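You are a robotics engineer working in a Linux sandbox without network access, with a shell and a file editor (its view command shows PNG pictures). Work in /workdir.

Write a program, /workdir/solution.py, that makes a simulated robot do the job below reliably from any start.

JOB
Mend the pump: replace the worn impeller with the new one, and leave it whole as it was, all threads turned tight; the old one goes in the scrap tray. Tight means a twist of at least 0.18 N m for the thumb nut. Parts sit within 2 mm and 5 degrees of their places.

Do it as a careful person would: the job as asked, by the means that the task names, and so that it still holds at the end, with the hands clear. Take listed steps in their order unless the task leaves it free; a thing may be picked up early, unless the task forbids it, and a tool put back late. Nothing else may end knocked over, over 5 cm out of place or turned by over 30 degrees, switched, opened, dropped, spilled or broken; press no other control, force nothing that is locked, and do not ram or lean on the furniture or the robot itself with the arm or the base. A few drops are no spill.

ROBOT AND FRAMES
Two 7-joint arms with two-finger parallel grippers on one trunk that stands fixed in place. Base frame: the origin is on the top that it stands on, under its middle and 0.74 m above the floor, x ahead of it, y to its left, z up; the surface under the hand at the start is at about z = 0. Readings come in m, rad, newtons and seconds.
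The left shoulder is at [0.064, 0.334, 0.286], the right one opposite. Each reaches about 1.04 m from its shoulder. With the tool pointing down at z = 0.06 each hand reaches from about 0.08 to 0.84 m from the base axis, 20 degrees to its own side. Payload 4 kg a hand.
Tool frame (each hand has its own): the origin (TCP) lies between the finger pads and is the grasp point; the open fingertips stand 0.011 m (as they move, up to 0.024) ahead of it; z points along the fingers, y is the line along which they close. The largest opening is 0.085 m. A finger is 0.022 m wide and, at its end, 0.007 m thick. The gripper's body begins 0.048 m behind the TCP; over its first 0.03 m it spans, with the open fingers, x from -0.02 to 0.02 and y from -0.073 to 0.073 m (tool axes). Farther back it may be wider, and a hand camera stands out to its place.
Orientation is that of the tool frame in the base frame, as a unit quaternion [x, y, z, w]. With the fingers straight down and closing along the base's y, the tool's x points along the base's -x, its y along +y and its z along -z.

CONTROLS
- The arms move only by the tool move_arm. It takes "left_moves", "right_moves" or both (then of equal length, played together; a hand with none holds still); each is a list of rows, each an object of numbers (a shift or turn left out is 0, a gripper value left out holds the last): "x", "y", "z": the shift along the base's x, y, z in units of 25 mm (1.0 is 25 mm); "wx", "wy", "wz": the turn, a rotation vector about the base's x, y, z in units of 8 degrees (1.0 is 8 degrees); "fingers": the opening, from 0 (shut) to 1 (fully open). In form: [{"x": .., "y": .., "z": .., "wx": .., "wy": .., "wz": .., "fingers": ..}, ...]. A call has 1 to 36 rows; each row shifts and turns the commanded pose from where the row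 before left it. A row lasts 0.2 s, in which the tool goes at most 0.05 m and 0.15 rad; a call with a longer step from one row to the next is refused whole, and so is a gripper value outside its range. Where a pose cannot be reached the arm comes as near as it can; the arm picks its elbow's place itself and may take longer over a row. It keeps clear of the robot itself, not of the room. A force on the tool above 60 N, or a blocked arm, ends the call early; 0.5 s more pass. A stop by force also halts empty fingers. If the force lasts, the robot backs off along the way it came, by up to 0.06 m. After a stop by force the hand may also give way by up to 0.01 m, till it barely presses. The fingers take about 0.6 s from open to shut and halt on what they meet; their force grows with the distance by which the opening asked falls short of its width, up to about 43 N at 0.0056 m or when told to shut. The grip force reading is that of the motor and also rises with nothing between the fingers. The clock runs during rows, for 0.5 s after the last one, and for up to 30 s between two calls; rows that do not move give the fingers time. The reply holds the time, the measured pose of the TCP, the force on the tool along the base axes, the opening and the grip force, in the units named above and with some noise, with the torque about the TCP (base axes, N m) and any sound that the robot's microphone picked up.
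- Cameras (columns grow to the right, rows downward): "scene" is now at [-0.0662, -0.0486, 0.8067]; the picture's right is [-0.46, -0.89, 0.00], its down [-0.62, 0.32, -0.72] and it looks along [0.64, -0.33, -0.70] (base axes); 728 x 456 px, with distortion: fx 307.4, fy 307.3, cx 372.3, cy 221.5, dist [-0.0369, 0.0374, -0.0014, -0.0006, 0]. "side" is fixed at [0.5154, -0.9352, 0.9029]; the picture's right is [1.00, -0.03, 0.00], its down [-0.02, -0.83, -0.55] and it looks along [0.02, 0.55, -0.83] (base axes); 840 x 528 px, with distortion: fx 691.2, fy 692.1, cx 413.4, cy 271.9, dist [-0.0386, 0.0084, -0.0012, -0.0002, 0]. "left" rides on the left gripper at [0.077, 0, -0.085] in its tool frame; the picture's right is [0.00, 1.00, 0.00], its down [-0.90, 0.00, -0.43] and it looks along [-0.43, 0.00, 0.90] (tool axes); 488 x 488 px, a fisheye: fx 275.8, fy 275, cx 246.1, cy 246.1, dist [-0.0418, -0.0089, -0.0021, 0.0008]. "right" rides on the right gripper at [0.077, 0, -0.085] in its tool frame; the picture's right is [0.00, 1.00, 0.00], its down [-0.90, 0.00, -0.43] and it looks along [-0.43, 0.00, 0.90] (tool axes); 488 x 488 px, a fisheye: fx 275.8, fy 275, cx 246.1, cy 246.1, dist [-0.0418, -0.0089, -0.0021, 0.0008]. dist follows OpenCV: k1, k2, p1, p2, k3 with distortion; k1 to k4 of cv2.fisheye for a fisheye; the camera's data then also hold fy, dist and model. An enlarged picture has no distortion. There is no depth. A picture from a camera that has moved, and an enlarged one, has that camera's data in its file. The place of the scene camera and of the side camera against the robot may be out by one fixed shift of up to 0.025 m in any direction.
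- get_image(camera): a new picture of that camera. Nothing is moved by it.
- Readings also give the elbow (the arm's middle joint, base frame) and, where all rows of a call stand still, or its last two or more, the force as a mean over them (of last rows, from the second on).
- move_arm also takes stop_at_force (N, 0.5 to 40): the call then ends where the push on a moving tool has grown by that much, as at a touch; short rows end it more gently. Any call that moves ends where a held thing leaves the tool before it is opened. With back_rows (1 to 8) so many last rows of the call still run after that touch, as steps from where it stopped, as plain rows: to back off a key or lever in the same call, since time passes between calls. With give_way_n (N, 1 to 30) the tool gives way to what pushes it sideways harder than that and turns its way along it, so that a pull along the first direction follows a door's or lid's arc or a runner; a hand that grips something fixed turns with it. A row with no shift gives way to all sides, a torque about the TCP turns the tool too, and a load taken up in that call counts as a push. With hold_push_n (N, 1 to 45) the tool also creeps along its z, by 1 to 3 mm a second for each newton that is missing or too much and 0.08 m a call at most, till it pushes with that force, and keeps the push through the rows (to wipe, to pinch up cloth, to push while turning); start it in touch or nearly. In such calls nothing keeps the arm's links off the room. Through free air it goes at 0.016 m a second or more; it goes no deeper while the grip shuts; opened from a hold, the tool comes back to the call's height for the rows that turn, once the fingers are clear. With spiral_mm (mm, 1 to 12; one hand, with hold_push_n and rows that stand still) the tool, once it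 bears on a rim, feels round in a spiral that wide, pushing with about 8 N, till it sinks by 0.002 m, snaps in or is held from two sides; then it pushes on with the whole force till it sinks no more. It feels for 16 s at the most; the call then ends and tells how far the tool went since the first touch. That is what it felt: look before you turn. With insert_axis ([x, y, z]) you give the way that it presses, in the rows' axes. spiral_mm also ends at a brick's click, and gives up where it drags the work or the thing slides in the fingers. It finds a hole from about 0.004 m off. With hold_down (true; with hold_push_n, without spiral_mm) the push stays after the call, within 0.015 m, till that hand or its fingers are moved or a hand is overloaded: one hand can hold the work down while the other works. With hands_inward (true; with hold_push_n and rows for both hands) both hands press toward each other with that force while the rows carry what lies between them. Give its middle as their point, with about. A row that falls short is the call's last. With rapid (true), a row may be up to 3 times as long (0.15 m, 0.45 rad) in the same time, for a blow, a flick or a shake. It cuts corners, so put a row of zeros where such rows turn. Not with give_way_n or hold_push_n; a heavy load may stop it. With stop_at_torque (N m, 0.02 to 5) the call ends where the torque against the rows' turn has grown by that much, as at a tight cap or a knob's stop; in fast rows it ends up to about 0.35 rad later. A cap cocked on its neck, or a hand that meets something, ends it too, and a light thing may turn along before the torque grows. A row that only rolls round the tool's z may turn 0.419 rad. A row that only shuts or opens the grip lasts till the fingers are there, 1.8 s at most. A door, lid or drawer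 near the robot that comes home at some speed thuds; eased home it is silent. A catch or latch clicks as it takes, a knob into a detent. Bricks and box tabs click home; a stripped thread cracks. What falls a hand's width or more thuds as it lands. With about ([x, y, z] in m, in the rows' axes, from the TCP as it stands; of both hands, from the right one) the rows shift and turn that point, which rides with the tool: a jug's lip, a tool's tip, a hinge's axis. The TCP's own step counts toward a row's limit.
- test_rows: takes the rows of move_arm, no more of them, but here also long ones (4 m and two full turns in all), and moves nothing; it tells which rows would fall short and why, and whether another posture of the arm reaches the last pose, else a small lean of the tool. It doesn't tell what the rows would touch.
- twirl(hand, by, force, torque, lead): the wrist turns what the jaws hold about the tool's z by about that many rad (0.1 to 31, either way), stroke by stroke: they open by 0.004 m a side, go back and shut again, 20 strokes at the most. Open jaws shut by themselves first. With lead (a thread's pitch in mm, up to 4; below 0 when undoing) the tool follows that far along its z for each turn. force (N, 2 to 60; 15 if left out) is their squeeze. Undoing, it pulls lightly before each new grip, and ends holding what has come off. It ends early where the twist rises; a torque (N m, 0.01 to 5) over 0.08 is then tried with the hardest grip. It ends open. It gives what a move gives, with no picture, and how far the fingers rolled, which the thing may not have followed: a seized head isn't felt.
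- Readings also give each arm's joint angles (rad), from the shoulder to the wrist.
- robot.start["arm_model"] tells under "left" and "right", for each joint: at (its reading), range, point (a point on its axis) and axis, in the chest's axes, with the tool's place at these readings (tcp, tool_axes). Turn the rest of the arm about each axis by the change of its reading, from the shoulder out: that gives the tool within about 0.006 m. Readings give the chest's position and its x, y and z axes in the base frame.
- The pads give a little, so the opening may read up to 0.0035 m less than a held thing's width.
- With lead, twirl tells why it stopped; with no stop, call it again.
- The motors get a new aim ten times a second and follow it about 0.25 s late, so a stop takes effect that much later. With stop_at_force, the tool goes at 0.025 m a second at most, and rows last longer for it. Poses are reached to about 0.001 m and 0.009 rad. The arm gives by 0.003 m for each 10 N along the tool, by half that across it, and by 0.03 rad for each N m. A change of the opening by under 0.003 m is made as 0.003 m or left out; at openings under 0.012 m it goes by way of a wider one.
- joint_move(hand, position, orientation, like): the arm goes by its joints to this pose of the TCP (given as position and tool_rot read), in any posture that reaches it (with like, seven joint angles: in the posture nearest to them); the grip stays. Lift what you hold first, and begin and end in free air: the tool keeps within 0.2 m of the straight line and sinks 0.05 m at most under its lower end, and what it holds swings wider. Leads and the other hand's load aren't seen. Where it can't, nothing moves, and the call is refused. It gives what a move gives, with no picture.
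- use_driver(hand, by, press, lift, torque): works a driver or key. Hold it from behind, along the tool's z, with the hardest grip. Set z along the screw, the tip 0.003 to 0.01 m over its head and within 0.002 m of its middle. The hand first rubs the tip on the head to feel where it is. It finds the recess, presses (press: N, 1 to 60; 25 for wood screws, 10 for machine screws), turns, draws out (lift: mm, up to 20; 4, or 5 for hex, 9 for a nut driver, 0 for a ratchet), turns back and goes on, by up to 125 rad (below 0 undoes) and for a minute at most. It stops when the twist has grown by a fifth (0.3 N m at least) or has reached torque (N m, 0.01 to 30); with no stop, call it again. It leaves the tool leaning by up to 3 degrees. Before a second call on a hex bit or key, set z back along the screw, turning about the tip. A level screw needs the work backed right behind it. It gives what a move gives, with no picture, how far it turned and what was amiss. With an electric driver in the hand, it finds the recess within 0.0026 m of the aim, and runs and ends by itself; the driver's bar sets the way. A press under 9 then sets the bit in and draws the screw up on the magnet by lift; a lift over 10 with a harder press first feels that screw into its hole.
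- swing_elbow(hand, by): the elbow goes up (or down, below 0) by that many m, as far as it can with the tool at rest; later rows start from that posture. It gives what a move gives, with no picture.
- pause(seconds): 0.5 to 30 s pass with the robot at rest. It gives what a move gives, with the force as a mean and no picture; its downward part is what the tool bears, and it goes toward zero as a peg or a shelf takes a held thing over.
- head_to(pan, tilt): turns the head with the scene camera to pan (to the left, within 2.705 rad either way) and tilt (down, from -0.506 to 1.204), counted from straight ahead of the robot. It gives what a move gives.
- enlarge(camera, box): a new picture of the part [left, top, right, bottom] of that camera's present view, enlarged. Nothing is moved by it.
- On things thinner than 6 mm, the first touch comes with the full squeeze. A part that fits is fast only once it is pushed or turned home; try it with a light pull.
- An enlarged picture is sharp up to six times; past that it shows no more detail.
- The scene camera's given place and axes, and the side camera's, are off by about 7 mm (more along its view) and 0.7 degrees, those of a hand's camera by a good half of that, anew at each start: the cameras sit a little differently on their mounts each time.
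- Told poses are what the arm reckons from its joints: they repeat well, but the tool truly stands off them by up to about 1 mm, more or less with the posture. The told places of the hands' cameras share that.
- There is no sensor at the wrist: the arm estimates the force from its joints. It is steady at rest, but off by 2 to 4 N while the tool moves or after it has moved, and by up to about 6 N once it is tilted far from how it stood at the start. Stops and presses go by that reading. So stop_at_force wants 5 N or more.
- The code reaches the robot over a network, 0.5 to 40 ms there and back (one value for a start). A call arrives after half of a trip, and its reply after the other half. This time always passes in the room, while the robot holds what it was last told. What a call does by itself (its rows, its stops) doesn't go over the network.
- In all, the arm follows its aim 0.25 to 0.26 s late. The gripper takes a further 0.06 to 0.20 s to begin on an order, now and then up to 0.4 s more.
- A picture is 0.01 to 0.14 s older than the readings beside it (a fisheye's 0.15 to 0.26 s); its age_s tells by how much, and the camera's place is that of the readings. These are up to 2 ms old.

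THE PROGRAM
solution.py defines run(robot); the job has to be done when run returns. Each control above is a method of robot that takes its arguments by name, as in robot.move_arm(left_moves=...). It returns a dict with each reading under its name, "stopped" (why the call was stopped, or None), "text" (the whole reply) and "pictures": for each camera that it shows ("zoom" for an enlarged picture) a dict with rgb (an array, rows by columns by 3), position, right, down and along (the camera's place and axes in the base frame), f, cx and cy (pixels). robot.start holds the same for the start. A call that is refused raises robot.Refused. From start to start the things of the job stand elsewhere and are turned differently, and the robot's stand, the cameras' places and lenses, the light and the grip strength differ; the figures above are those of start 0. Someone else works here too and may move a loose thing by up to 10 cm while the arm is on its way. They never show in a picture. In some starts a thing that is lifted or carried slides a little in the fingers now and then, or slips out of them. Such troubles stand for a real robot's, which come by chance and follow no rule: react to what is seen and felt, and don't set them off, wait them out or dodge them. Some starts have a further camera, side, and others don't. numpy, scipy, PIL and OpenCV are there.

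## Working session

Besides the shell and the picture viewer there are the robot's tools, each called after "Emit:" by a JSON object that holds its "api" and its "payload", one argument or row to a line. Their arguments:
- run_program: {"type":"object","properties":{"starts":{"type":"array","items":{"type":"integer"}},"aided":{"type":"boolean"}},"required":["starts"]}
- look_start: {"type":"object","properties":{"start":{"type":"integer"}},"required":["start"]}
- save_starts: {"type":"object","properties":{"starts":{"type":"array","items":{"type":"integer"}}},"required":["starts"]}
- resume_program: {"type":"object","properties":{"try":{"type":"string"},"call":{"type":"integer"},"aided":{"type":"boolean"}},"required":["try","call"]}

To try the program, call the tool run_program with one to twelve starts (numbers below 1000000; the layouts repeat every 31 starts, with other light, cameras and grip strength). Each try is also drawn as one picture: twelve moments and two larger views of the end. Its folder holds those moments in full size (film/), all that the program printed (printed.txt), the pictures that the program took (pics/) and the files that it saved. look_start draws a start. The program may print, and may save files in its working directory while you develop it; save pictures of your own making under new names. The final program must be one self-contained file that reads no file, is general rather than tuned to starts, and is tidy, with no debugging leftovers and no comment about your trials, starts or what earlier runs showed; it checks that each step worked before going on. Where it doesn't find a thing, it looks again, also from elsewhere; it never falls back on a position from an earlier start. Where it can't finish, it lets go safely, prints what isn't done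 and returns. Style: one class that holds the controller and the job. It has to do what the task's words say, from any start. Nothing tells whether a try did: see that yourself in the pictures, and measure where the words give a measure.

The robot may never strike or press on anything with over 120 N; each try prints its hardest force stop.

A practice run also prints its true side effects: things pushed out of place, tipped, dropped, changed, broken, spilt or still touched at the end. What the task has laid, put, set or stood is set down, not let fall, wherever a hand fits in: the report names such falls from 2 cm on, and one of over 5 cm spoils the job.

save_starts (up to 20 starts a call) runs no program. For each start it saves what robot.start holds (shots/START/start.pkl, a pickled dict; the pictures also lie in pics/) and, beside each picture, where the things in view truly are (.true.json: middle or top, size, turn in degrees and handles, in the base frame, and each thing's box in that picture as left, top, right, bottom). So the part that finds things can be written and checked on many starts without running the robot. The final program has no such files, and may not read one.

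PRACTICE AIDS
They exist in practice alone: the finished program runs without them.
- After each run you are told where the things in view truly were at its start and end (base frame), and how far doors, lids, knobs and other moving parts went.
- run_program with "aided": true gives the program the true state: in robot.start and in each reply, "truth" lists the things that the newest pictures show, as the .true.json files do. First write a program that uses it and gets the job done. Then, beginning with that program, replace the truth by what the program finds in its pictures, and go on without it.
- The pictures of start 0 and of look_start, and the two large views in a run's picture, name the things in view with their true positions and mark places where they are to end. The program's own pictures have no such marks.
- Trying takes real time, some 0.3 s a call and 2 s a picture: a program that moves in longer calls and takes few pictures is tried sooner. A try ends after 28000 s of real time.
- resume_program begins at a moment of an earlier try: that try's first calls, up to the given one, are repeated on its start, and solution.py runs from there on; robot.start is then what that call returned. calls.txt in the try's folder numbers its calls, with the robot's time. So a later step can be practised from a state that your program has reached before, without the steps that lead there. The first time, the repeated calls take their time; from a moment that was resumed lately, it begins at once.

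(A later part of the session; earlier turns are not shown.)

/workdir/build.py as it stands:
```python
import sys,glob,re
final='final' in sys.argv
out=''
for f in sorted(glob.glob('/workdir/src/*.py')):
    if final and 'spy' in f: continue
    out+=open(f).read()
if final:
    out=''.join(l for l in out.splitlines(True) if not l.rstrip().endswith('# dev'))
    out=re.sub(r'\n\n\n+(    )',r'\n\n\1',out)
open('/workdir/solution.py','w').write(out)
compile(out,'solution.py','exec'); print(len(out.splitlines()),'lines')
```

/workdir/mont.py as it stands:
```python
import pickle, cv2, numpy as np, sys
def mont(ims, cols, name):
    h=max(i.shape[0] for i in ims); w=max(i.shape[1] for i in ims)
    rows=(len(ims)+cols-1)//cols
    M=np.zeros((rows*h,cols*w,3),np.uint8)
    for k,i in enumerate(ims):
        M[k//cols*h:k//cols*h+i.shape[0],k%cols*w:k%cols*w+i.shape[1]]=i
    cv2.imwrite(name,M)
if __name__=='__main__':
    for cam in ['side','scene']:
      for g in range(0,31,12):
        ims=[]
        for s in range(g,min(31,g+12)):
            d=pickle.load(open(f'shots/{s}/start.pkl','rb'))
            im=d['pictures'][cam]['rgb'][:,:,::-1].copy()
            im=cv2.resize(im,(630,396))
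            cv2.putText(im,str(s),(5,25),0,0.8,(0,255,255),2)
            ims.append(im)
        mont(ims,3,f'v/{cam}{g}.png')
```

```bash
cd /workdir && sed -n 1,420p src/d_job.py
```

```text
class PumpRepair:
    """Replaces the pump's impeller with one hand, going by that hand's camera and by touch.

    A step that cannot be done raises RuntimeError; a thing that has left the fingers raises LookupError.
    """

    def __init__(self, robot):
        self.robot, self.state = robot, robot.start
        self.hand = self.aim = self.yaw = None
        self.shoulder = self.wrist = self.span = self.winding = None
        self.lens = self.camera = self.ground = None
        self.mount, self.light = np.eye(4), np.ones(3)
        self.cells = self.free = self.foreign = None
        self.place = {}
        self.held = self.in_hand = self.hold_width = None

    # ------------------------------------------------------------ the arm

    def reading(self, name):
        return np.array(self.state[f"{self.hand}_{name}"])

    def tool(self):
        return frame(self.reading("position"), Rotation.from_quat(self.reading("tool_rot")).as_matrix())

    def log(self, *what):  # dev
        t = self.tool()  # dev
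        heard = [x for x in self.state["text"].split("\n") if x.startswith("heard")]  # dev
        print(f"{self.state['t']:6.1f} #{self.robot.count}", *[np.round(w, 2).tolist() if isinstance(w, (np.ndarray, float)) else w for w in what], "|", (t[:3, 3] / MM).round(1), "yaw %.0f" % np.degrees(yaw_of(t @ frame(axes=DOWN))), "F", self.reading("ft_force"), "Tz", self.reading("wrist_torque")[2], "w", (self.reading("gripper_width") / MM).round(1), "j7", self.reading("joint angles")[6], "el", self.reading("elbow").round(2), *heard, (self.state["stopped"] or "")[:75], file=self.robot.out, flush=True)  # dev
        if what[0].isupper() and what[0] != "PUMP": self.robot.events.append(f"#{self.robot.count} " + " ".join(str(w) for w in what[:2] if isinstance(w, str)))  # dev

    def show(self, pose):  # dev
        p = inverse(self.place["pump"]) @ pose  # dev
        return f"[{(p[:3, 3] / MM).round(1)} tilt {np.degrees(tilt_of(p)):.1f} yaw {np.degrees(yaw_of(p)):.1f}]"  # dev

    def play(self, rows, **options):
        """Sends rows to the arm; returns why it was stopped, if it was."""
        self.state = self.robot.move_arm(**{f"{self.hand}_moves": rows}, **options)
        if self.state["stopped"] or "heard" in self.state["text"]: self.log("   .")  # dev
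        if self.state["stopped"]:
            self.aim = self.tool()
        self.check_hold()
        return self.state["stopped"]

    def check_hold(self):
        gone = "left the tool" in (self.state["stopped"] or "")
        if self.held and (gone or self.reading("gripper_width") < 0.6 * self.hold_width):
            name, self.held = self.held, None
            self.place[name] = self.tool() @ self.in_hand
            self.log("SLIP", name, self.show(self.place[name]))  # dev
            raise LookupError(name)

    def step(self, shift=(0, 0, 0), turning=(0, 0, 0), count=1, **options):
        """Shifts and turns the commanded pose in `count` equal rows."""
        shift, turning = np.array(shift, float) / count, np.array(turning, float) / count
        row = dict(zip(("x", "y", "z", "wx", "wy", "wz"), np.r_[shift / 0.025, turning / np.radians(8)].tolist()))
        while count:
            rows = min(count, 36)
            count -= rows
            self.aim = frame(self.aim[:3, 3] + shift * rows, turn(turning * rows) @ self.aim[:3, :3])
            if self.play([row] * rows, **options):
                break
        return self.state["stopped"]

    def rise(self, by, pace=0.02, **options):
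        return self.step(UP * by, count=int(abs(by) / pace) + 1, **options)

    def roll(self, by, pace=0.4, **options):
        """Rolls the tool about its own axis, anticlockwise as seen from above."""
        return self.step(turning=-self.aim[:3, 2] * by, count=int(abs(by) / pace) + 1, **options)

    def fingers(self, width):
        self.play([{"fingers": float(np.clip(width / 0.085, 0, 1))}])

    def rest(self):
        self.state = self.robot.pause(seconds=0.5)
        self.check_hold()

    def roll_to(self, target):
        """The roll that leads to this pose, the way round that the last joint allows."""
        upright = swing(self.aim[:3, 2], target[:3, 2]) @ self.aim[:3, :3]
        by = -turn_of(upright.T @ target[:3, :3])[2]
        wound = self.winding * self.reading("joint angles")[6]
        return by if abs(wound + by) < max(2.8, abs(wound) + 0.05) else wrap(wound + by) - wound

    def go(self, target, pace=0.03, **options):
        """Goes straight to a pose."""
        by = self.roll_to(target)
        if abs(by) > 0.6:
            self.roll(by)
        shift, turning = target[:3, 3] - self.aim[:3, 3], turn_of(target[:3, :3] @ self.aim[:3, :3].T)
        return self.step(shift, turning, int(max(norm(shift) / pace, norm(turning) / 0.13)) + 1, **options)

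    def arrive(self, target):
        """Goes to a pose in free air and makes sure that the tool is there."""
        for _ in range(3):
            stopped = self.go(target, 0.02 if self.held else 0.035)
            miss = inverse(self.tool()) @ target
            if not stopped and norm(miss[:3, 3]) < 3 * MM and norm(turn_of(miss[:3, :3])) < 0.03:
                return
            self.log("SHORT", miss[:3, 3] / MM, turn_of(miss[:3, :3]))  # dev
            self.rest()
            self.aim = self.tool()
        raise RuntimeError("the arm does not get where it has to go")

    def in_reach(self, pose):
        return 0.35 * self.span < norm(apply(pose, self.wrist) - self.shoulder) < 0.955 * self.span

    def leaning(self, pose, about=None):
        """The pose, leant about a point (or its own place) by as little as brings it well within reach."""
        about = pose[:3, 3] if about is None else about
        axis = unit(np.cross(about - self.shoulder, UP))
        poses = [frame(about, turn(axis * angle)) @ shifted(pose, -about)
                 for angle in np.radians(sorted(range(-30, 46, 3), key=abs))]
        return next(filter(self.in_reach, poses), pose)

    def travel(self, target):
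        """Goes up, across above everything on the pump, and down to a pose."""
        points = underside(0.0)
        if self.held:
            points = np.vstack([points, apply(self.in_hand, corners(PARTS[self.held]["solids"]))])
        hang = max(-(points @ pose[2, :3]).min() for pose in (self.aim, target))
        tops = [apply(pose, corners(solids))[:, 2].max() for solids, pose in self.bodies(self.held)]
        height = max(max(tops) + hang + 0.018, self.place["pump"][2, 3] + 0.175)
        if norm((target - self.aim)[:2, 3]) > 0.012 or norm(turn_of(target[:3, :3] @ self.aim[:3, :3].T)) > 0.3:
            for pose in (self.aim, target):
                self.arrive(self.leaning(shifted(pose, UP * max(0, height - pose[2, 3]))))
        self.arrive(target)

    def choose_hand(self, hand):
        self.hand = hand
        self.robot.hand = hand  # dev
        self.aim = self.tool()
        model = self.robot.start["arm_model"][hand]
        joints = np.array(model["point"])
        self.shoulder = joints[1] + self.state["chest position"]
        self.span = norm(joints[3] - joints[1]) + norm(joints[5] - joints[3])
        self.wrist = -UP * norm(joints[5] - model["tcp"])
        self.winding = -np.sign(np.dot(model["tool_axes"][2], model["axis"][6]))
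        self.lens = picture(self.robot.start["pictures"][hand])
        self.camera = inverse(self.aim) @ self.lens["told"]

    # ------------------------------------------------------------ looking

    def look(self, point=None, span=None):
        """A picture of the hand's camera: all of its view, or enlarged to `span` either side of a point."""
        self.rest()
        if point is None:
            data = self.robot.get_image(camera=self.hand)["pictures"][self.hand]
        else:
            lens = dict(self.lens, pose=self.tool() @ self.camera @ self.mount)
            size = len(lens["rgb"]) - 1
            half = int(np.clip(span / pixel_size(lens, point), size / 12, size / 3))
            u, v = np.clip(project(lens, point)[0], half, size - half).astype(int).tolist()
            box = [u - half, v - half, u + half, v + half]
            data = self.robot.enlarge(camera=self.hand, box=box)["pictures"]["zoom"]
        own = [(gripper_solids(self.reading("gripper_width")), self.tool())]
        return picture(data, self.mount, own, self.light)

    def look_at(self, name, pose):
        return self.look(middle_of(name, pose), 1.25 * PARTS[name]["radius"] + 0.012)

    def bodies(self, *but):
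        """The solids and poses of the known things."""
        known = dict(self.place, **({self.held: self.tool() @ self.in_hand} if self.held else {}))
        return [(PARTS[name]["solids"], pose) for name, pose in known.items() if name not in but]

    def match(self, name, pose, pic, sigma, **options):
        """Fits a thing to a picture; returns its pose and the share of its outline that was found."""
        fits = [fit(PARTS[name]["solids"], pose @ level((0, 0, 0), spin), [pic], sigma, self.ground,
                    self.bodies(name), **options) for spin in PARTS[name]["spins"]]
        return max(fits, key=lambda result: result[1])

    def match_lying(self, name, pose, pic):
        rock = 0.004 if tilt_of(pose) < 0.1 else 0.1
        sigma = [8 * MM, 8 * MM, MM / 2, rock, rock, 0.15]
        pose, share = self.match(name, pose, pic, sigma, reach=7 * MM)
        return (pose, share) if share > 0.85 else self.match(name, pose, pic, sigma, reach=7 * MM)

    def hits(self, name, pic, near, radius, ways=("upright",)):
        """Where a picture may show a thing that lies on the table, best first."""
        rests = [shifted(rest, UP * self.place["pump"][2, 3]) for way in ways for rest in PARTS[name][way]]
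        return search(PARTS[name]["solids"], rests, pic, near, radius, self.ground, self.bodies(name))

    def sight(self, name, pose):
        """Measures a thing that should lie near this pose; tells whether it is there."""
        pic = self.look_at(name, pose)
        fits = [self.match_lying(name, pose, pic)]
        if fits[0][1] < 0.85 and pose[2, 3] < 0.07:
            guesses = self.hits(name, pic, middle_of(name, pose), 0, ("upright", "tipped"))
            fits += [self.match_lying(name, guess, pic) for score, guess in guesses[:5] if score > 0.2]
        pose, share = max(fits, key=lambda result: result[1])
        self.robot.note(name, pic, PARTS[name]["solids"], (pose, share), self.ground, self.bodies(name))  # dev
        self.log("sight", name, self.show(pose), share, np.array([f[1] for f in fits]))  # dev
        if share > 0.55:
            self.place[name] = pose
        return share > 0.55

    def find(self, name, near):
        """Searches the table for a loose thing, about a point first and then all round the pump."""
        self.place.pop(name, None)
        pump = self.place["pump"]
        spots = [near, near] + [apply(pump, [x, y, 0]) for x, y in ((0, -0.05), (-0.2, -0.05), (0.15, -0.05))] * 2
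        for index, spot in enumerate(spots):
            above = pointing_down(np.r_[spot[:2], pump[2, 3] + 0.27], self.yaw + self.winding * (index % 4) * 1.1)
            self.travel(self.leaning(above))
            if not self.held:
                self.fingers(0.085)
            pic = self.look()
            hits = self.hits(name, pic, spot, 0.22)
            if not hits or hits[0][0] < 0.55:
                hits = self.hits(name, pic, spot, 0.22, ("upright", "tipped"))
            for score, pose in apart(hits, 0.03)[:3]:
                self.log("find", name, score, self.show(pose))  # dev
                if score > 0.2 and self.sight(name, pose):
                    return
        raise RuntimeError(f"the {name} is not to be found")

    def sight_held(self):
        """Measures how the held thing sits between the fingers."""
        name = self.held
        pic = self.look_at(name, self.tool() @ self.in_hand)
        tool = self.tool()
        pose, share = self.match(name, tool @ self.in_hand, pic, [3 * MM, MM, 2 * MM, 0.01, 0.08, 0.08],
                                 axes=tool[:3, :3])
        self.robot.note(name, pic, PARTS[name]["solids"], (pose, share), self.ground, self.bodies(name))  # dev
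        before = self.in_hand  # dev
        if share > 0.4:
            self.in_hand = inverse(tool) @ pose
        self.log("held", name, before[:3, 3] / MM, "->", self.in_hand[:3, 3] / MM, np.degrees(self.in_hand[:2, 2]), share)  # dev

    def sight_seat(self, name):
        """Measures a part's seat from where the hand is now, which takes out the arm's own small errors there."""
        pump = self.place["pump"]
        names = [other for other in ("pump", "housing") if other in self.place and self.seated(other)]
        solids = joined([(PARTS[other]["solids"], PARTS[other]["seat"]) for other in names])
        pic = self.look(self.seat(name)[:3, 3], 0.075)
        pose, share = fit(solids, pump, [pic], [MM, MM, 1e-5, 1e-5, 1e-5, 0.005], self.ground, self.bodies(*names),
                          reach=2 * MM)
        self.robot.note("pump", pic, solids, (pose, share), self.ground, self.bodies(*names))  # dev
        self.log("seat", self.show(pose @ PARTS[name]["seat"]), share)  # dev
        return (pose if share > 0.4 else pump) @ PARTS[name]["seat"]

    def seat(self, name):
        return self.place["pump"] @ PARTS[name]["seat"]

    def seated(self, name):
        """Whether a part is at its seat, or a little above it on its stud or shaft."""
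        off = (self.place[name] - self.seat(name))[:3, 3]
        return norm(off[:2]) < 4 * MM and abs(off[2]) < 0.012

    # ------------------------------------------------------------ getting to know the work place

    def spot_pump(self):
        """Finds the pump roughly in the hands' pictures and takes the hand that has it in view."""
        found = []
        for hand in ("right", "left"):
            self.choose_hand(hand)
            pic = self.look()
            for score, pose in apart(search(WHOLE, PARTS["pump"]["upright"], pic, self.aim[:3, 3], 0.3, None), 0.1)[:2]:
                colours, shown = colours_at(pic, grid(pose[:3, 3], 0.005, 26), [(WHOLE, pose)])
                ground = np.median(colours[shown], 0)
                pose, share = fit(WHOLE, pose, [pic], [0.02, 0.02, 1e-5, 1e-5, 1e-5, 0.2], ground, reach=15 * MM)
                found.append((score + share, hand, pose, pic, ground))
        merit, hand, pose, pic, ground = max(found, key=lambda hit: hit[0])
        self.log("spot", np.array([f[0] for f in found]))  # dev
        if merit < 0.6:
            raise RuntimeError("the pump is not to be found")
        self.choose_hand(hand)
        self.light = light_on(pic, WHOLE, pose)
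        self.ground = ground / self.light
        self.place["pump"] = pose
        pic["rgb"] /= self.light
        return pic

    def survey(self):
        """Measures the pump and the camera's mount from four sides, and maps the table."""
        wide, near = [self.spot_pump()], []
        pump = self.place["pump"]
        self.yaw = yaw_of(pump) + np.pi / 2 * self.winding
        self.arrive(frame(np.r_[pump[:2, 3], self.aim[2, 3]], self.aim[:3, :3]))
        for angle, aside in ((-40, 0.05), (40, -0.06), (120, 0.06), (195, -0.05)):
            view = pointing_down(apply(pump, [0, 0, 0.23]), self.yaw + self.winding * np.radians(angle))
            self.arrive(view @ frame([-0.015, aside, 0]))
            near.append(self.look(apply(pump, [0, 0, 0.08]), 0.1))
            wide.append(self.look())
            self.log("view")  # dev
        pump, share = fit(WHOLE, pump, near, [0.02, 0.02, 1e-4, 1e-5, 1e-5, 0.1], self.ground, reach=10 * MM,
                          mount=self.mount)
        self.log("PUMP", pump[:3, 3] / MM, np.degrees(yaw_of(pump)), share, self.mount[:3, 3] / MM, np.degrees(turn_of(self.mount[:3, :3])))  # dev
        if share < 0.45:
            raise RuntimeError("the pump does not look as it should from near by")
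        self.place["pump"], self.yaw = pump, yaw_of(pump) + np.pi / 2 * self.winding
        self.place.update({name: self.seat(name) for name in ("housing", "worn impeller", *NUTS)})
        for pic in wide:
            pic["pose"] = pic["told"] @ self.mount
        for name in ("tray", "new impeller"):
            score, pose = max((hit for pic in wide for hit in self.hits(name, pic, pump[:3, 3], 0.3)),
                              key=lambda hit: hit[0])
            self.log("hit", name, score, self.show(pose))  # dev
            if score > 0.3:
                self.place[name] = pose
            else:
                self.find(name, pump[:3, 3])
        self.cells = grid(pump[:3, 3], CELL, 125)
        self.free, self.foreign = np.zeros((2, *self.cells.shape[:2]), bool)
        for pic in wide:
            self.map_table(pic)
        self.robot.map(self)  # dev

    def map_table(self, pic):
        """Notes where a picture shows the bare table and where it shows something unknown."""
        colours, shown = colours_at(pic, self.cells, self.bodies())
        shown = gaps_to(~shown) > 2.5 * CELL
        off = tones(colours) - tones(self.ground[None, None])
        bare = (np.linalg.norm(off[..., 1:], axis=2) < 0.13) & (np.abs(off[..., 0] + 0.1) < 0.4)
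        self.free |= shown & bare
        self.foreign = (self.foreign | shown) & ~self.free

    def room(self, *but):
        """For heights a centimetre apart, the distance of each cell from what stands higher than that.

        Unknown things are taken to rise steeply from their outline, as the leaning leaflet does.
        """
        heights = np.nan_to_num(heights_of(self.bodies(self.held, *but), self.cells) - self.cells[..., 2])
        heights = np.maximum(heights, np.minimum(2.2 * gaps_to(~self.foreign), 0.28))
        return np.array([np.minimum(gaps_to(heights > 0.01 * layer), 1) for layer in range(30)])

    def cell_of(self, points):
        index = np.round((points - self.cells[0, 0])[..., :2] / CELL).astype(int)
        return tuple(np.moveaxis(np.clip(index, 0, len(self.cells) - 1), -1, 0))

    def clearance(self, room, pose, width):
        """How far the gripper stays from everything round it on its way down to this pose."""
        points = apply(pose, underside(round(width + 0.014, 3)))
        layer = np.clip((points[:, 2] - self.cells[0, 0, 2] - 3 * MM) / 0.01, 0, len(room) - 1).astype(int)
        return room[(layer, *self.cell_of(points))].min()

    # ------------------------------------------------------------ picking up and setting down

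    def straight_grasp(self, name):
        """The tool's pose for taking an upright thing from above, turned to where the gripper has room; or None."""
        pose, kind, room = self.place[name], PARTS[name], self.room(name)
        own = yaw_of(pose) + np.pi / 2 * self.winding if name == "housing" else self.yaw
        grasps = [pointing_down(apply(pose, UP * kind["grip"]), own + self.winding * angle)
                  for angle in np.radians(sorted(range(-45, 315, 15), key=abs))]
        gaps = np.array([self.clearance(room, grasp, kind["width"]) for grasp in grasps])
        best = np.argmax(np.minimum(gaps, 0.02) - 2e-4 * np.arange(len(gaps)))
        self.log("grasp", name, best, gaps[best] / MM)  # dev
        usable = tilt_of(pose) < 0.2 and gaps[best] > 5 * MM and self.in_reach(grasps[best])
        return grasps[best] if usable else None

    def leaning_grasp(self, name):
        """The tool's pose and opening for taking a thing that lies tipped or cramped.

        Prefers the grasp from which the thing can be set down nearest to upright.
        """
        pose, kind, room = self.place[name], PARTS[name], self.room(name)
        axis, points = pose[:3, 2], apply(pose, skin(kind["solids"]))
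        yaws = np.arctan2(axis[1], axis[0]) + np.arange(0, 6.2, np.pi if abs(axis[2]) < 0.96 else np.pi / 6)
        options = []
        for (low, high, width), yaw, lean in product(kind["holds"], yaws, LEANS):
            line, axes = apply(pose, np.outer(np.linspace(low, high, 9), UP)), pointing_down((0, 0, 0), yaw, lean)[:3, :3]
            left = max(tilt_left(axis @ axes), 0.4)
            for aside, depth in product(np.arange(-6, 7, 3) * MM, np.arange(1, 14, 3) * MM):
                tip = line[4] + axes @ [aside, 0, depth]
                local = (line - tip) @ axes
                covered = ((np.abs(local[:, 0]) < 9.5 * MM) & (local[:, 2] < -1.5 * MM)).mean()
                if covered > 0.5 and tip[2] - 11 * MM * abs(np.sin(lean)) > points[:, 2].min() + 1.5 * MM:
                    merit = covered + 20 * min(depth, 7 * MM) - 10 * abs(aside) - 2 * left - 0.3 * abs(lean)
                    options.append((merit, frame(tip - axes[:, 2] * finger_reach(width), axes), width))
        for merit, grasp, width in sorted(options, key=lambda option: -option[0]):
            if self.in_reach(grasp) and self.clearance(room, grasp, width) > 4 * MM:
                if distance(points, [(gripper_solids(width + 3 * MM), shifted(grasp, UP * z))
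                                     for z in (0, 0.01, 0.02, 0.035)]).min() > 0:
                    self.log("leaning grasp", merit, width, np.degrees(np.arccos(-grasp[2, 2])))  # dev
                    return grasp, width
        raise RuntimeError(f"the {name} lies where the fingers cannot get at it")

    def take(self, name, upright=True):
        """Looks where a loose thing is now, grips it and lifts it a little.

        If it is wanted upright and lies tipped or cramped, it is first stood up in the open.
        """
        for _ in range(10):
            before, grasp = self.place[name], self.straight_grasp(name)
            above = pointing_down(middle_of(name, before) + UP * (PARTS[name]["height"] / 2 + 0.07), self.yaw)
            self.travel(self.leaning(shifted(above, UP * 0.08)) if grasp is None else shifted(grasp, UP * 0.045))
            self.fingers(PARTS[name]["width"] + 0.014)
            if not self.sight(name, before):
                self.find(name, before[:3, 3])
                continue
            shift = (self.place[name] - before)[:3, 3]
            if norm(shift) > 0.01:
                continue
            if grasp is not None and tilt_of(self.place[name]) < 0.2:
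                if self.grip(name, shifted(grasp, shift), PARTS[name]["width"]):
                    self.rise(0.02)
                    return
            elif self.grip(name, *self.leaning_grasp(name)):
                self.rise(0.02)
                if not upright:
                    return
                self.park()
        raise RuntimeError(f"the {name} could not be picked up")

    def grip(self, name, grasp, width):
        """Comes down on a thing and shuts on it; backs off if it is not between the fingers."""
        top = apply(self.place[name], corners(PARTS[name]["solids"]))[:, 2].max()
        above = top + 8 * MM - apply(grasp, underside(round(width, 3)))[:, 2].min()
        self.travel(shifted(grasp, UP * above))
        self.fingers(width + 0.012)
        self.go(grasp, 0.005, stop_at_force=8)
        if norm(self.tool()[:3, 3] - grasp[:3, 3]) < 2.5 * MM:
            self.fingers(0)
            self.log("grip", name)  # dev
            if abs(self.reading("gripper_width") - width) < 3.5 * MM:
                self.held, self.hold_width = name, width
                self.in_hand = inverse(self.tool()) @ self.place.pop(name)
```

```bash
cd /workdir && sed -n 421,900p src/d_job.py
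```

```text
                return True
            self.fingers(width + 0.012)
        self.log("MISSED", name)  # dev
        self.rise(above)
        return False

    def let_go(self):
        name, self.held = self.held, None
        self.place[name] = self.tool() @ self.in_hand
        self.fingers(self.hold_width + 0.011)

    def holding_at(self, place, yaw):
        """The tool's pose, at about this yaw, that has the held thing stand on a place as upright as can be."""
        axis, tool = self.in_hand[:3, 2], pointing_down((0, 0, 0), yaw)
        if tilt_left(axis) > 0:
            tool = pointing_down((0, 0, 0), yaw, np.clip(np.arctan2(axis[0], -axis[2]), LEANS[0], LEANS[-1]))
        else:
            tool = frame(axes=swing(tool[:3, :3] @ axis, UP) @ tool[:3, :3])
        lowest = apply(tool @ self.in_hand, corners(PARTS[self.held]["solids"]))[:, 2].min()
        return shifted(tool, place - np.r_[middle_of(self.held, tool @ self.in_hand)[:2], lowest])

    def touch_down(self, target, depth=5 * MM):
        """Lowers the held thing till it bears; returns how far above the target that is."""
        self.go(shifted(target, -UP * depth), 0.002, stop_at_force=5)
        self.log("touch", (self.tool()[2, 3] - target[2, 3]) / MM)  # dev
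        return self.tool()[2, 3] - target[2, 3]

    def parking_spot(self):
        """A bare spot of the table near by and a yaw, with room for the held thing and the gripper."""
        room = self.room()
        spare = (np.minimum(room[0], gaps_to(~self.free)) - PARTS[self.held]["radius"])[::3, ::3].ravel()
        spots = self.cells[::3, ::3].reshape(-1, 3)
        merit = np.minimum(spare, 0.06) - 0.15 * np.linalg.norm((spots - self.aim[:3, 3])[:, :2], axis=1)
        for index, angle in product(np.argsort(-merit)[:300], np.radians([0, 45, 90, 135, 180])):
            spot, yaw = spots[index], self.yaw + self.winding * angle
            pose = self.holding_at(spot, yaw)
            if (spare[index] > 0.005 and self.in_reach(pose) and self.in_reach(shifted(pose, UP * 0.15))
                    and self.clearance(room, pose, self.hold_width) > 0.02):
                return spot, yaw
        raise RuntimeError(f"there is no room to set the {self.held} down")

    def park(self):
        """Sets the held thing down on the table."""
        name = self.held
        for _ in range(4):
            spot, yaw = self.parking_spot()
            self.travel(shifted(self.holding_at(spot, yaw), UP * 0.03))
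            self.sight_held()
            target = self.holding_at(spot, yaw)
            self.arrive(shifted(target, UP * 0.015))
            if self.touch_down(target, 0.01) < 0.01:
                self.let_go()
                self.rise(0.045)
                if not self.sight(name, settled(name, self.place[name], spot[2])):
                    self.find(name, spot)
                return
            self.free[self.cell_of(spot)] = False
            self.rise(0.03)
        raise RuntimeError(f"the {name} could not be set down")

    def recover(self, name):
        """Finds a thing that has slipped out of the fingers."""
        last = self.place[name]
        self.fingers(self.hold_width + 0.011)
        self.rise(0.03)
        self.robot.truth(name)  # dev
        self.find(name, last[:3, 3])

    # ------------------------------------------------------------ the nuts

    def stroke_start(self, seat, way, height):
        """The tool's pose on a nut that stands this far above its seat, for half turns `way` round."""
        middle = apply(seat, UP * (PARTS[NUTS[0]]["grip"] + max(height - 1.5 * MM, 0)))
        return pointing_down(middle, self.yaw + (self.winding - way) * np.pi / 2)

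    def comes_off(self):
        """Pulls lightly at what the fingers hold and tells whether it follows."""
        before = self.tool()[2, 3]
        self.rise(4 * MM)
        self.log("pull", (self.tool()[2, 3] - before) / MM)  # dev
        if self.tool()[2, 3] - before > 2 * MM:
            return True
        self.rise(-4 * MM)
        return False

    def undo_nut(self, name):
        """Turns a nut off its stud, half a turn at a time, and lifts it off."""
        self.travel(shifted(self.stroke_start(self.seat(name), 1, 0), UP * 0.04))
        seat = self.sight_seat(name)
        if not self.grip(name, self.stroke_start(seat, 1, 0), PARTS[name]["width"]):
            raise RuntimeError(f"the {name} could not be gripped")
        for stroke in range(1, 31):
            self.rise(PITCH / 2)
            self.roll(np.pi)
            height = min(stroke * PITCH / 2, THREAD)
            self.in_hand = inverse(self.aim) @ shifted(seat, UP * height)
            if stroke > 1.5 * THREAD / PITCH and self.comes_off():
                self.log("off after", stroke)  # dev
                self.rise(0.02, 0.005)
                return
            self.held = None
            self.fingers(0.036)
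            self.go(self.stroke_start(seat, 1, height))
            self.fingers(0)
            self.held = name
        raise RuntimeError(f"the {name} does not come off")

    def sight_nut(self, name, seat, height):
        """Measures a nut on its stud; returns how far it stands above its seat and how its lobes are turned."""
        for _ in range(4):
            pose = shifted(seat, UP * height)
            pic = self.look_at(name, pose)
            pose, share = self.match(name, pose, pic, [MM, MM, 3 * MM, 0.01, 0.01, 0.15])
            self.robot.note(name, pic, PARTS[name]["solids"], (pose, share), self.ground, self.bodies(name))  # dev
            self.log("nut", self.show(pose), share)  # dev
            if share > 0.5:
                self.place[name] = pose
                return (pose - seat)[2, 3], yaw_of(pose)
            self.roll(-LOBE)
        raise LookupError(name)

    def run_down(self, seat, height):
        """Turns a nut down from this height with a light grip, which rides over the lobes once it is snug."""
        for left in np.arange(height, -PITCH / 2, -PITCH / 2):
            self.go(self.stroke_start(seat, -1, left))
            self.fingers(0.022)
            self.rise(-PITCH)
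            self.roll(-np.pi)
            self.fingers(0.036)

    def tighten(self, name):
        """Turns a nut on with the hardest grip till it stays behind the fingers, which takes some 0.4 N m."""
        self.travel(shifted(self.stroke_start(self.seat(name), -1, 0), UP * 0.04))
        self.fingers(0.036)
        seat = self.sight_seat(name)
        start = self.stroke_start(seat, -1, 0)
        for _ in range(12):
            self.go(start, 0.005)
            height, lobes = self.sight_nut(name, seat, 0)
            self.roll(-((yaw_of(self.aim @ frame(axes=DOWN)) - lobes) % LOBE))
            self.fingers(0)
            self.roll(-0.75 * LOBE, 0.05)
            self.log("firm", np.array([self.robot.pause(seconds=0.5)[self.hand + "_wrist_torque"][2] for _ in range(6)]))  # dev
            self.fingers(0.036)
            height, after = self.sight_nut(name, seat, 0)
            followed = (lobes - after + LOBE / 8) % LOBE - LOBE / 8
            self.log("followed", np.degrees(followed), height / MM)  # dev
            if followed < LOBE / 2:
                self.rise(0.04)
                return
            if followed > 0.66 * LOBE:
                self.run_down(seat, 0)
        raise RuntimeError(f"the {name} does not get tight")

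    # ------------------------------------------------------------ the steps of the job

    def bring_to_seat(self, drop, bears, yaw):
        """Threads the held thing on from `drop` above its seat, till it bears at about `bears` above it."""
        name = self.held
        for attempt in range(5):
            self.travel(shifted(self.holding_at(self.seat(name)[:3, 3], yaw(self.seat(name))), UP * (drop + 0.012)))
            seat = self.sight_seat(name)
            self.sight_held()
            target = self.holding_at(seat[:3, 3] + UP * bears, yaw(seat))
            self.arrive(shifted(target, UP * (drop - bears + 0.004)))
            if self.touch_down(target) < 3 * MM:
                return seat
            self.log("NOT ON")  # dev
            self.rise(0.012)
        raise RuntimeError(f"the {name} does not go onto its seat")

    def remove_nut(self, name):
        if self.seated(name):
            self.undo_nut(name)
            self.park()

    def grip_seated(self, name):
        """Grips a part that sits on the pump."""
        grasp = pointing_down(apply(self.seat(name), UP * PARTS[name]["grip"]), self.yaw)
        self.travel(shifted(grasp, UP * 0.045))
        self.sight(name, self.place[name])
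        grasp[:3, 3] = apply(self.place[name], UP * PARTS[name]["grip"])
        if not self.grip(name, grasp, PARTS[name]["width"]):
            raise RuntimeError(f"the {name} could not be gripped")

    def remove_housing(self, name):
        if self.seated(name):
            self.grip_seated(name)
            self.rise(0.06, 0.005)
            self.log("lifted")  # dev
            self.park()

    def remove_worn(self, name):
        if self.seated(name):
            self.grip_seated(name)
            start = self.tool()[2, 3]
            for _ in range(14):
                self.rise(2 * MM)
                self.log("pull")  # dev
                if self.tool()[2, 3] - start > 6 * MM:
                    break
            self.rise(0.02, 0.005)
        else:
            self.take(name, upright=False)
        self.scrap()

    def scrap(self):
        """Sets the held thing down in the tray."""
        name = self.held
        for _ in range(4):
            tray = self.place["tray"]
            nearest = np.clip(apply(inverse(tray), self.shoulder), [-0.022, -0.008, 0.004], [0.022, 0.008, 0.004])
            spot, room = apply(tray, nearest), self.room("tray")
            poses = [self.leaning(self.holding_at(spot, self.yaw + self.winding * angle), spot)
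                     for angle in np.radians([0, 30, -30, 60, 90, 120, 150, 180])]
            target = max(poses, key=lambda pose: min(self.clearance(room, pose, self.hold_width), 0.02))
            self.travel(self.leaning(shifted(target, UP * 0.07)))
            if not self.sight("tray", tray):
                self.find("tray", tray[:3, 3])
            elif norm(apply(self.place["tray"], nearest) - spot) < 6 * MM:
                self.sight_held()
                self.arrive(shifted(target, UP * 0.03))
                if self.touch_down(target, 0.01) < 0.014:
                    self.let_go()
                    self.rise(0.06)
                    self.sight(name, settled(name, self.place[name], spot[2]))
                    return
                self.rise(0.05)
        raise RuntimeError("the worn impeller could not be laid in the tray")

    def fit_impeller(self, name):
        self.take(name)
        self.bring_to_seat(0.014, MM, lambda seat: self.yaw)
        base = self.reading("ft_force")[2]
        for _ in range(20):
            self.rise(-2 * MM)
            self.log("press")  # dev
            if "snap" in self.state["text"] or self.reading("ft_force")[2] - base > 48:
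                break
        self.rise(self.tool()[2, 3] - self.aim[2, 3] - 2 * MM)
        self.log("eased")  # dev
        self.let_go()
        self.rise(0.045)
        self.sight(name, level(self.seat(name)[:3, 3], yaw_of(self.place[name])))

    def fit_housing(self, name):
        self.take(name)
        self.bring_to_seat(0.048, 0, lambda seat: yaw_of(seat) - yaw_of(frame(axes=DOWN) @ self.in_hand))
        self.rise(-5 * MM)
        self.log("pressed")  # dev
        self.rise(4 * MM)
        self.let_go()
        self.rise(0.045)
        pic = self.look_at(name, self.seat(name))
        pose, share = self.match(name, self.seat(name), pic, [MM, MM, 2 * MM, 0.03, 0.03, 0.02])
        self.robot.note(name, pic, PARTS[name]["solids"], (pose, share), self.ground, self.bodies(name))  # dev
        self.log("housing", self.show(pose), share)  # dev
        self.place[name] = self.seat(name)

    def fit_nut(self, name):
        self.take(name)
        seat = self.bring_to_seat(0.014, THREAD, lambda seat: self.yaw + (self.winding + 1) * np.pi / 2)
        self.let_go()
        self.run_down(seat, THREAD)
        self.sight_nut(name, seat, 0)
        self.rise(0.04)

    def persist(self, step, name):
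        """Does a step, fetching the part again whenever it slips out of the fingers."""
        for _ in range(5):
            try:
                return step(name)
            except LookupError as slip:
                self.recover(slip.args[0])
        raise RuntimeError(f"the {name} keeps slipping out of the fingers")

    def work(self, first=0):
        steps = [(self.remove_nut, NUTS[0]), (self.remove_nut, NUTS[1]), (self.remove_housing, "housing"),
                 (self.remove_worn, "worn impeller"), (self.fit_impeller, "new impeller"),
                 (self.fit_housing, "housing"), (self.fit_nut, NUTS[0]), (self.fit_nut, NUTS[1]),
                 (self.tighten, NUTS[0]), (self.tighten, NUTS[1])]
        if not self.place:
            self.survey()
        for index, (step, name) in list(enumerate(steps))[first:]:
            self.robot.keep(self, index)  # dev
            self.persist(step, name)
        self.rise(0.1)


def run(robot):
    robot = Spy(robot)  # dev
    job = PumpRepair(robot)
    try:
        job.work(robot.restore(job))
        print("DONE")  # dev
    except RuntimeError as trouble:
        print("Not done:", trouble)
        print(traceback.format_exc(), file=robot.out, flush=True)  # dev
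    robot.save()  # dev
```

```bash
cd /workdir && python3 build.py && ls runs | tail -30 && ls runs/023_start13 && cat dev.py && cat mm.py && nproc && free -g && df -h /workdir | tail -1
```

```text
1331 lines
007_start0
008_start0
009_start0
010_start0
011_start0
012_start0
013_start0
014_start0
015_start0
016_start0
017_start1
017_start2
018_start2
019_start2
020_start2
021_start2
022_start2
023_start10
023_start11
023_start12
023_start13
023_start14
023_start3
023_start4
023_start5
023_start6
023_start7
023_start8
023_start9
024_start10
calls.txt
f0035.jpg
f0119.jpg
f0125.jpg
f0131.jpg
f0223.jpg
f0229.jpg
f0235.jpg
f0245.jpg
f0251.jpg
f0257.jpg
f0273.jpg
f0275.jpg
f0281.jpg
f0288.jpg
f0294.jpg
f0300.jpg
f0310.jpg
f0312.jpg
f0330.jpg
f0337.jpg
f0348.jpg
f0350.jpg
f0358.jpg
f0366.jpg
f0377.jpg
f0379.jpg
f0461.jpg
f0469.jpg
f0480.jpg
f0482.jpg
f0564.jpg
f0573.jpg
f0576.jpg
f0588.jpg
f0596.jpg
f0599.jpg
f0611.jpg
film
film.png
map.png
notes.pkl
pics
printed.txt
solution.py
state0.pkl
state1.pkl
state2.pkl
state3.pkl
state4.pkl
state5.pkl
state6.pkl
state7.pkl
state8.pkl
state9.pkl
import sys,json,pickle,glob,time
for f in sorted(glob.glob('/workdir/src/[a-c]_*.py')): exec(compile(open(f).read(),f,'exec'))
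from mont import mont
def loadpng(path):
    p=json.load(open(path.replace('.png','.json'))); p['rgb']=cv2.imread(path)[:,:,::-1].copy(); return p
TABLE=np.array([110,132,152.])
def overlay(pic,bodies,scale=2,others=()):
    im=cv2.resize(pic['rgb'][:,:,::-1].astype(np.uint8),None,fx=scale,fy=scale,interpolation=cv2.INTER_CUBIC)
    for i,(s,p) in enumerate(bodies):
        pts,px,ac,step=outline(pic,s,p,[b for j,b in enumerate(bodies) if j!=i]+list(others),TABLE)
        for q,st in zip(px,step):
            cv2.circle(im,tuple(np.round(((q+.5)*scale-.5)*8).astype(int)),8,(0,255,0) if norm(st)>.25 else (255,0,255),-1,cv2.LINE_AA,3)
    return im
def silhouette(pic,bodies,im=None,gamma=.6):
    h,w=pic['rgb'].shape[:2]
    px=np.indices((w,h)).T.reshape(-1,2).astype(float)
    d,c,n,o=cast(pic['pose'][:3,3],rays_of(pic,px),bodies)
    m=(o>=0).reshape(h,w).astype(np.uint8)
    if im is None: im=(255*(pic['rgb'][:,:,::-1]/255)**gamma).astype(np.uint8).copy()
    im[(cv2.dilate(m,np.ones((3,3)))-m)>0]=(0,255,255)
    return im
import sys,cv2
from mont import mont
cols=int(sys.argv[1]); h=int(sys.argv[2]); ims=[]
for f in sys.argv[3:]:
    im=cv2.imread(f)
    if h: im=cv2.resize(im,(int(im.shape[1]*h/im.shape[0]),h),interpolation=cv2.INTER_AREA)
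    cv2.putText(im,f.split('/')[-1][:-4],(5,18),0,0.55,(0,255,255),1); ims.append(im)
mont(ims,cols,'v/m.png')
2
               total        used        free      shared  buff/cache   available
Mem:               3           0           3           0           0           3
Swap:              0           0           0
/dev/vda        252G  3.5G   78G   5% /
```

```bash
cd /workdir && grep -n -E "sight|held|find|SLIP|housing|NOT ON|MISSED|STEP" runs/023_start13/printed.txt | cut -c1-210 | head -70
```

```text
9:=== STEP 0 call 29
16: 193.3 #119 held first nut [0.0, -0.0, 23.3] -> [-0.07, -0.13, 22.82] [0.1, 0.12] 1.0 | [ 478.1 -327.7   53.2] yaw 45 F [ 0.4 -0.1  1. ] Tz -0.03 w 25.2 j7 -1.653 el [ 0.31 -0.2   0.6 ] 
19: 199.8 #125 sight first nut [[-169.6    6.4    0.8] tilt 0.0 yaw 179.7] 0.99 [0.99] | [ 477.9 -327.9   68.8] yaw 45 F [-1.1  0.9 -0.9] Tz -0.22 w 36.9 j7 -1.682 el [ 0.3  -0.19  0.6 ] 
20:=== STEP 1 call 126
28: 343.1 #223 held second nut [0.0, 0.0, 23.8] -> [-0.53, -0.09, 22.47] [0.28, 0.21] 1.0 | [ 645.7 -628.9   54.5] yaw 45 F [-0.5  0.4 -1.9] Tz 0.02 w 26.1 j7 -1.403 el [ 0.46 -0.38  0.4 ] 
31: 350.7 #229 sight second nut [[160.8 -89.    1.1] tilt 0.0 yaw 165.2] 0.96 [0.96] | [ 645.9 -628.7   68.3] yaw 45 F [ 0.5 -0.9 -0.3] Tz -0.11 w 36.3 j7 -1.428 el [ 0.46 -0.38  0.41] 
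32:=== STEP 2 call 230
33: 356.9 #235 sight housing [[ 0.3  0.3 75. ] tilt 0.0 yaw -0.1] 0.92 [0.92] | [ 593.8 -452.4  179.1] yaw 45 F [-0.3  0.7  0.3] Tz -0.19 w 36.3 j7 -1.454 el [ 0.4  -0.21  0.51] 
34: 362.1 #239 grip housing | [ 594.8 -451.6  134.2] yaw 45 F [2.  0.1 0.5] Tz 0.06 w 27.9 j7 -1.424 el [ 0.41 -0.2   0.49] 
36: 373.3 #245 held housing [0.96, -0.25, 59.23] -> [0.72, -0.35, 59.16] [-0.23, 0.05] 0.75 | [ 370.7 -327.4   88.2] yaw 45 F [-0.3  0.3 -0.7] Tz 0.01 w 27.9 j7 -1.77 el [ 0.23 -0.24  0.66] 
39: 379.6 #251 sight housing [[-247.   -69.7   -0.1] tilt 0.1 yaw -0.5] 0.86 [0.86] | [ 370.6 -327.3  104. ] yaw 45 F [ 0.7  0.3 -2.6] Tz -0.09 w 38.7 j7 -1.815 el [ 0.21 -0.24  0.67] 
40:=== STEP 3 call 252
41: 386.0 #257 sight worn impeller [[ 0.  -0.2 79.7] tilt 0.3 yaw -0.4] 0.92 [0.92] | [ 594.4 -453.2  164.7] yaw 45 F [-0.1  0.2 -0.6] Tz 0.01 w 38.7 j7 -1.735 el [ 0.35 -0.29  0.59] 
50: 403.7 #273 sight tray [[216.1  26.7   0.4] tilt 0.0 yaw 154.3] 0.91 [0.91] | [ 749.3 -565.6  113. ] yaw 45 F [-0.5 -0.1 -0.6] Tz 0.04 w 14.1 j7 -1.766 el [ 0.44 -0.39  0.46] 
51: 404.8 #275 held worn impeller [0.26, -0.14, 39.25] -> [-0.1, 0.08, 39.8] [-0.59, -0.64] 0.88 | [ 749.3 -565.7  112.9] yaw 45 F [-0.5 -0.2 -0.4] Tz 0.03 w 14.1 j7 -1.766 el [ 0.44 -0.39  0.46] 
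54: 413.9 #281 sight worn impeller [[193.   30.7   3.8] tilt 0.3 yaw -2.5] 0.88 [0.88] | [ 749.  -565.6  104.8] yaw 46 F [0.4 0.7 0.2] Tz -0.04 w 25.5 j7 -1.815 el [ 0.44 -0.4   0.44] 
55:=== STEP 4 call 282
57: 422.8 #288 sight new impeller [[-131.9  -87.3    0. ] tilt 0.0 yaw 105.0] 0.0 [0.0] | [ 437.7 -421.2   84.2] yaw 45 F [-0.7 -0.3  0.8] Tz -0.01 w 28.5 j7 -1.552 el [ 0.29 -0.28  0.63] 
58: 427.6 #292 find new impeller 0.81 [[-184.2 -124.4    0. ] tilt 0.0 yaw 44.8] | [ 438.  -421.4  270.1] yaw 45 F [1.  0.8 0. ] Tz -0.12 w 85.2 j7 -1.843 el [ 0.18 -0.28  0.69] 
59: 429.1 #294 sight new impeller [[-184.8 -122.6   -0.1] tilt 0.1 yaw 51.0] 0.99 [0.99] | [ 438.  -421.3  270.1] yaw 45 F [0.6 0.9 0. ] Tz -0.12 w 85.2 j7 -1.843 el [ 0.18 -0.28  0.69] 
61: 434.8 #300 sight new impeller [[-185.  -122.9   -0.2] tilt 0.3 yaw 140.9] 0.91 [0.91] | [ 375.9 -409.2   84.2] yaw 45 F [-0.3 -0.3 -0.3] Tz 0.13 w 28.5 j7 -1.524 el [ 0.26 -0.29  0.66] 
64: 448.3 #312 held new impeller [-0.47, -0.14, 39.46] -> [-0.55, -0.34, 39.25] [1.36, -0.01] 0.86 | [ 593.2 -452.2  145.2] yaw 45 F [-0.8  0.5  0.1] Tz 0.09 w 14.1 j7 -1.73 el [ 0.36 -0.29  0.58] 
80: 463.9 #330 sight new impeller [[-0.  -0.1 79.9] tilt 0.3 yaw 141.9] 1.0 [1.0] | [ 593.1 -451.9  161.4] yaw 45 F [ 0.6  0.4 -1.6] Tz -0.25 w 25.5 j7 -1.758 el [ 0.35 -0.28  0.58] 
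81:=== STEP 5 call 331
82: 465.4 #331 grasp housing 0 70.38759 | [ 593.1 -451.9  161.5] yaw 45 F [ 0.6  0.6 -1.2] Tz -0.27 w 25.5 j7 -1.758 el [ 0.35 -0.28  0.58] 
83: 471.8 #337 sight housing [[-246.9  -70.    -0.1] tilt 0.0 yaw 149.7] 0.98 [0.83, 0.62, 0.56, 0.66, 0.98, 0.6] | [ 369.3 -328.   104.5] yaw 45 F [-0.5  0.5  0.6] Tz -0.15 w 42.3 j7 -1.843 el [ 0.21 -0.24  0.
84: 478.5 #341 grip housing | [ 369.6 -328.2   59.9] yaw 45 F [ 0.5 -0.2 -0.7] Tz -0.01 w 27.9 j7 -1.684 el [ 0.25 -0.24  0.65] 
86: 490.9 #350 held housing [-0.02, -0.04, 60.02] -> [0.65, 0.27, 60.45] [-0.45, 0.07] 0.66 | [ 594.6 -451.5  194.8] yaw -105 F [-0.1 -0.3  1.2] Tz 0.14 w 27.9 j7 0.96 el [ 0.3  -0.56  0.54] 
90: 502.5 #358 housing [[-0.   1.1 74.3] tilt 0.3 yaw 0.0] 0.82 | [ 593.7 -451.7  179. ] yaw -105 F [-0.3  0.2 -1.7] Tz -0.2 w 38.7 j7 0.956 el [ 0.3  -0.56  0.54] 
91:=== STEP 6 call 359
93: 512.8 #366 sight first nut [[-169.4    6.2    0.9] tilt 0.0 yaw 179.8] 1.0 [1.0] | [ 477.6 -327.9   70.8] yaw 45 F [ 0.5  0.7 -0.2] Tz -0.06 w 38.7 j7 -1.679 el [ 0.3  -0.19  0.6 ] 
96: 528.1 #379 held first nut [-1.03, -0.76, 24.38] -> [-0.3, 0.35, 25.06] [0.3, -0.05] 0.98 | [ 548.9 -427.3  159.3] yaw -135 F [-0.2  1.7 -0.8] Tz -0.14 w 25.2 j7 0.199 el [ 0.29 -0.6   0.5 ] 
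100:=== STEP 7 call 463
102: 663.7 #469 sight second nut [[160.8 -89.3   1. ] tilt 0.0 yaw 165.1] 0.97 [0.97] | [ 644.7 -629.6   71.6] yaw 45 F [0.  0.1 0.2] Tz -0.04 w 39.6 j7 -1.506 el [ 0.44 -0.4   0.45] 
105: 680.3 #482 held second nut [-1.57, -0.17, 24.87] -> [-0.7, 0.32, 25.23] [0.26, 0.23] 1.0 | [ 619.9 -497.2  160.8] yaw -135 F [-0.3  0.8  1.3] Tz 0.03 w 26.1 j7 0.668 el [ 0.32 -0.54  0.55] 
109:=== STEP 8 call 566
115:=== STEP 9 call 590
```

```bash
cd /workdir && python3 mm.py 3 488 runs/023_start13/f0251.jpg runs/023_start13/f0337.jpg runs/023_start13/f0350.jpg runs/023_start13/f0358.jpg runs/023_start13/f0235.jpg runs/023_start13/f0245.jpg
```

```text
(no output)
```

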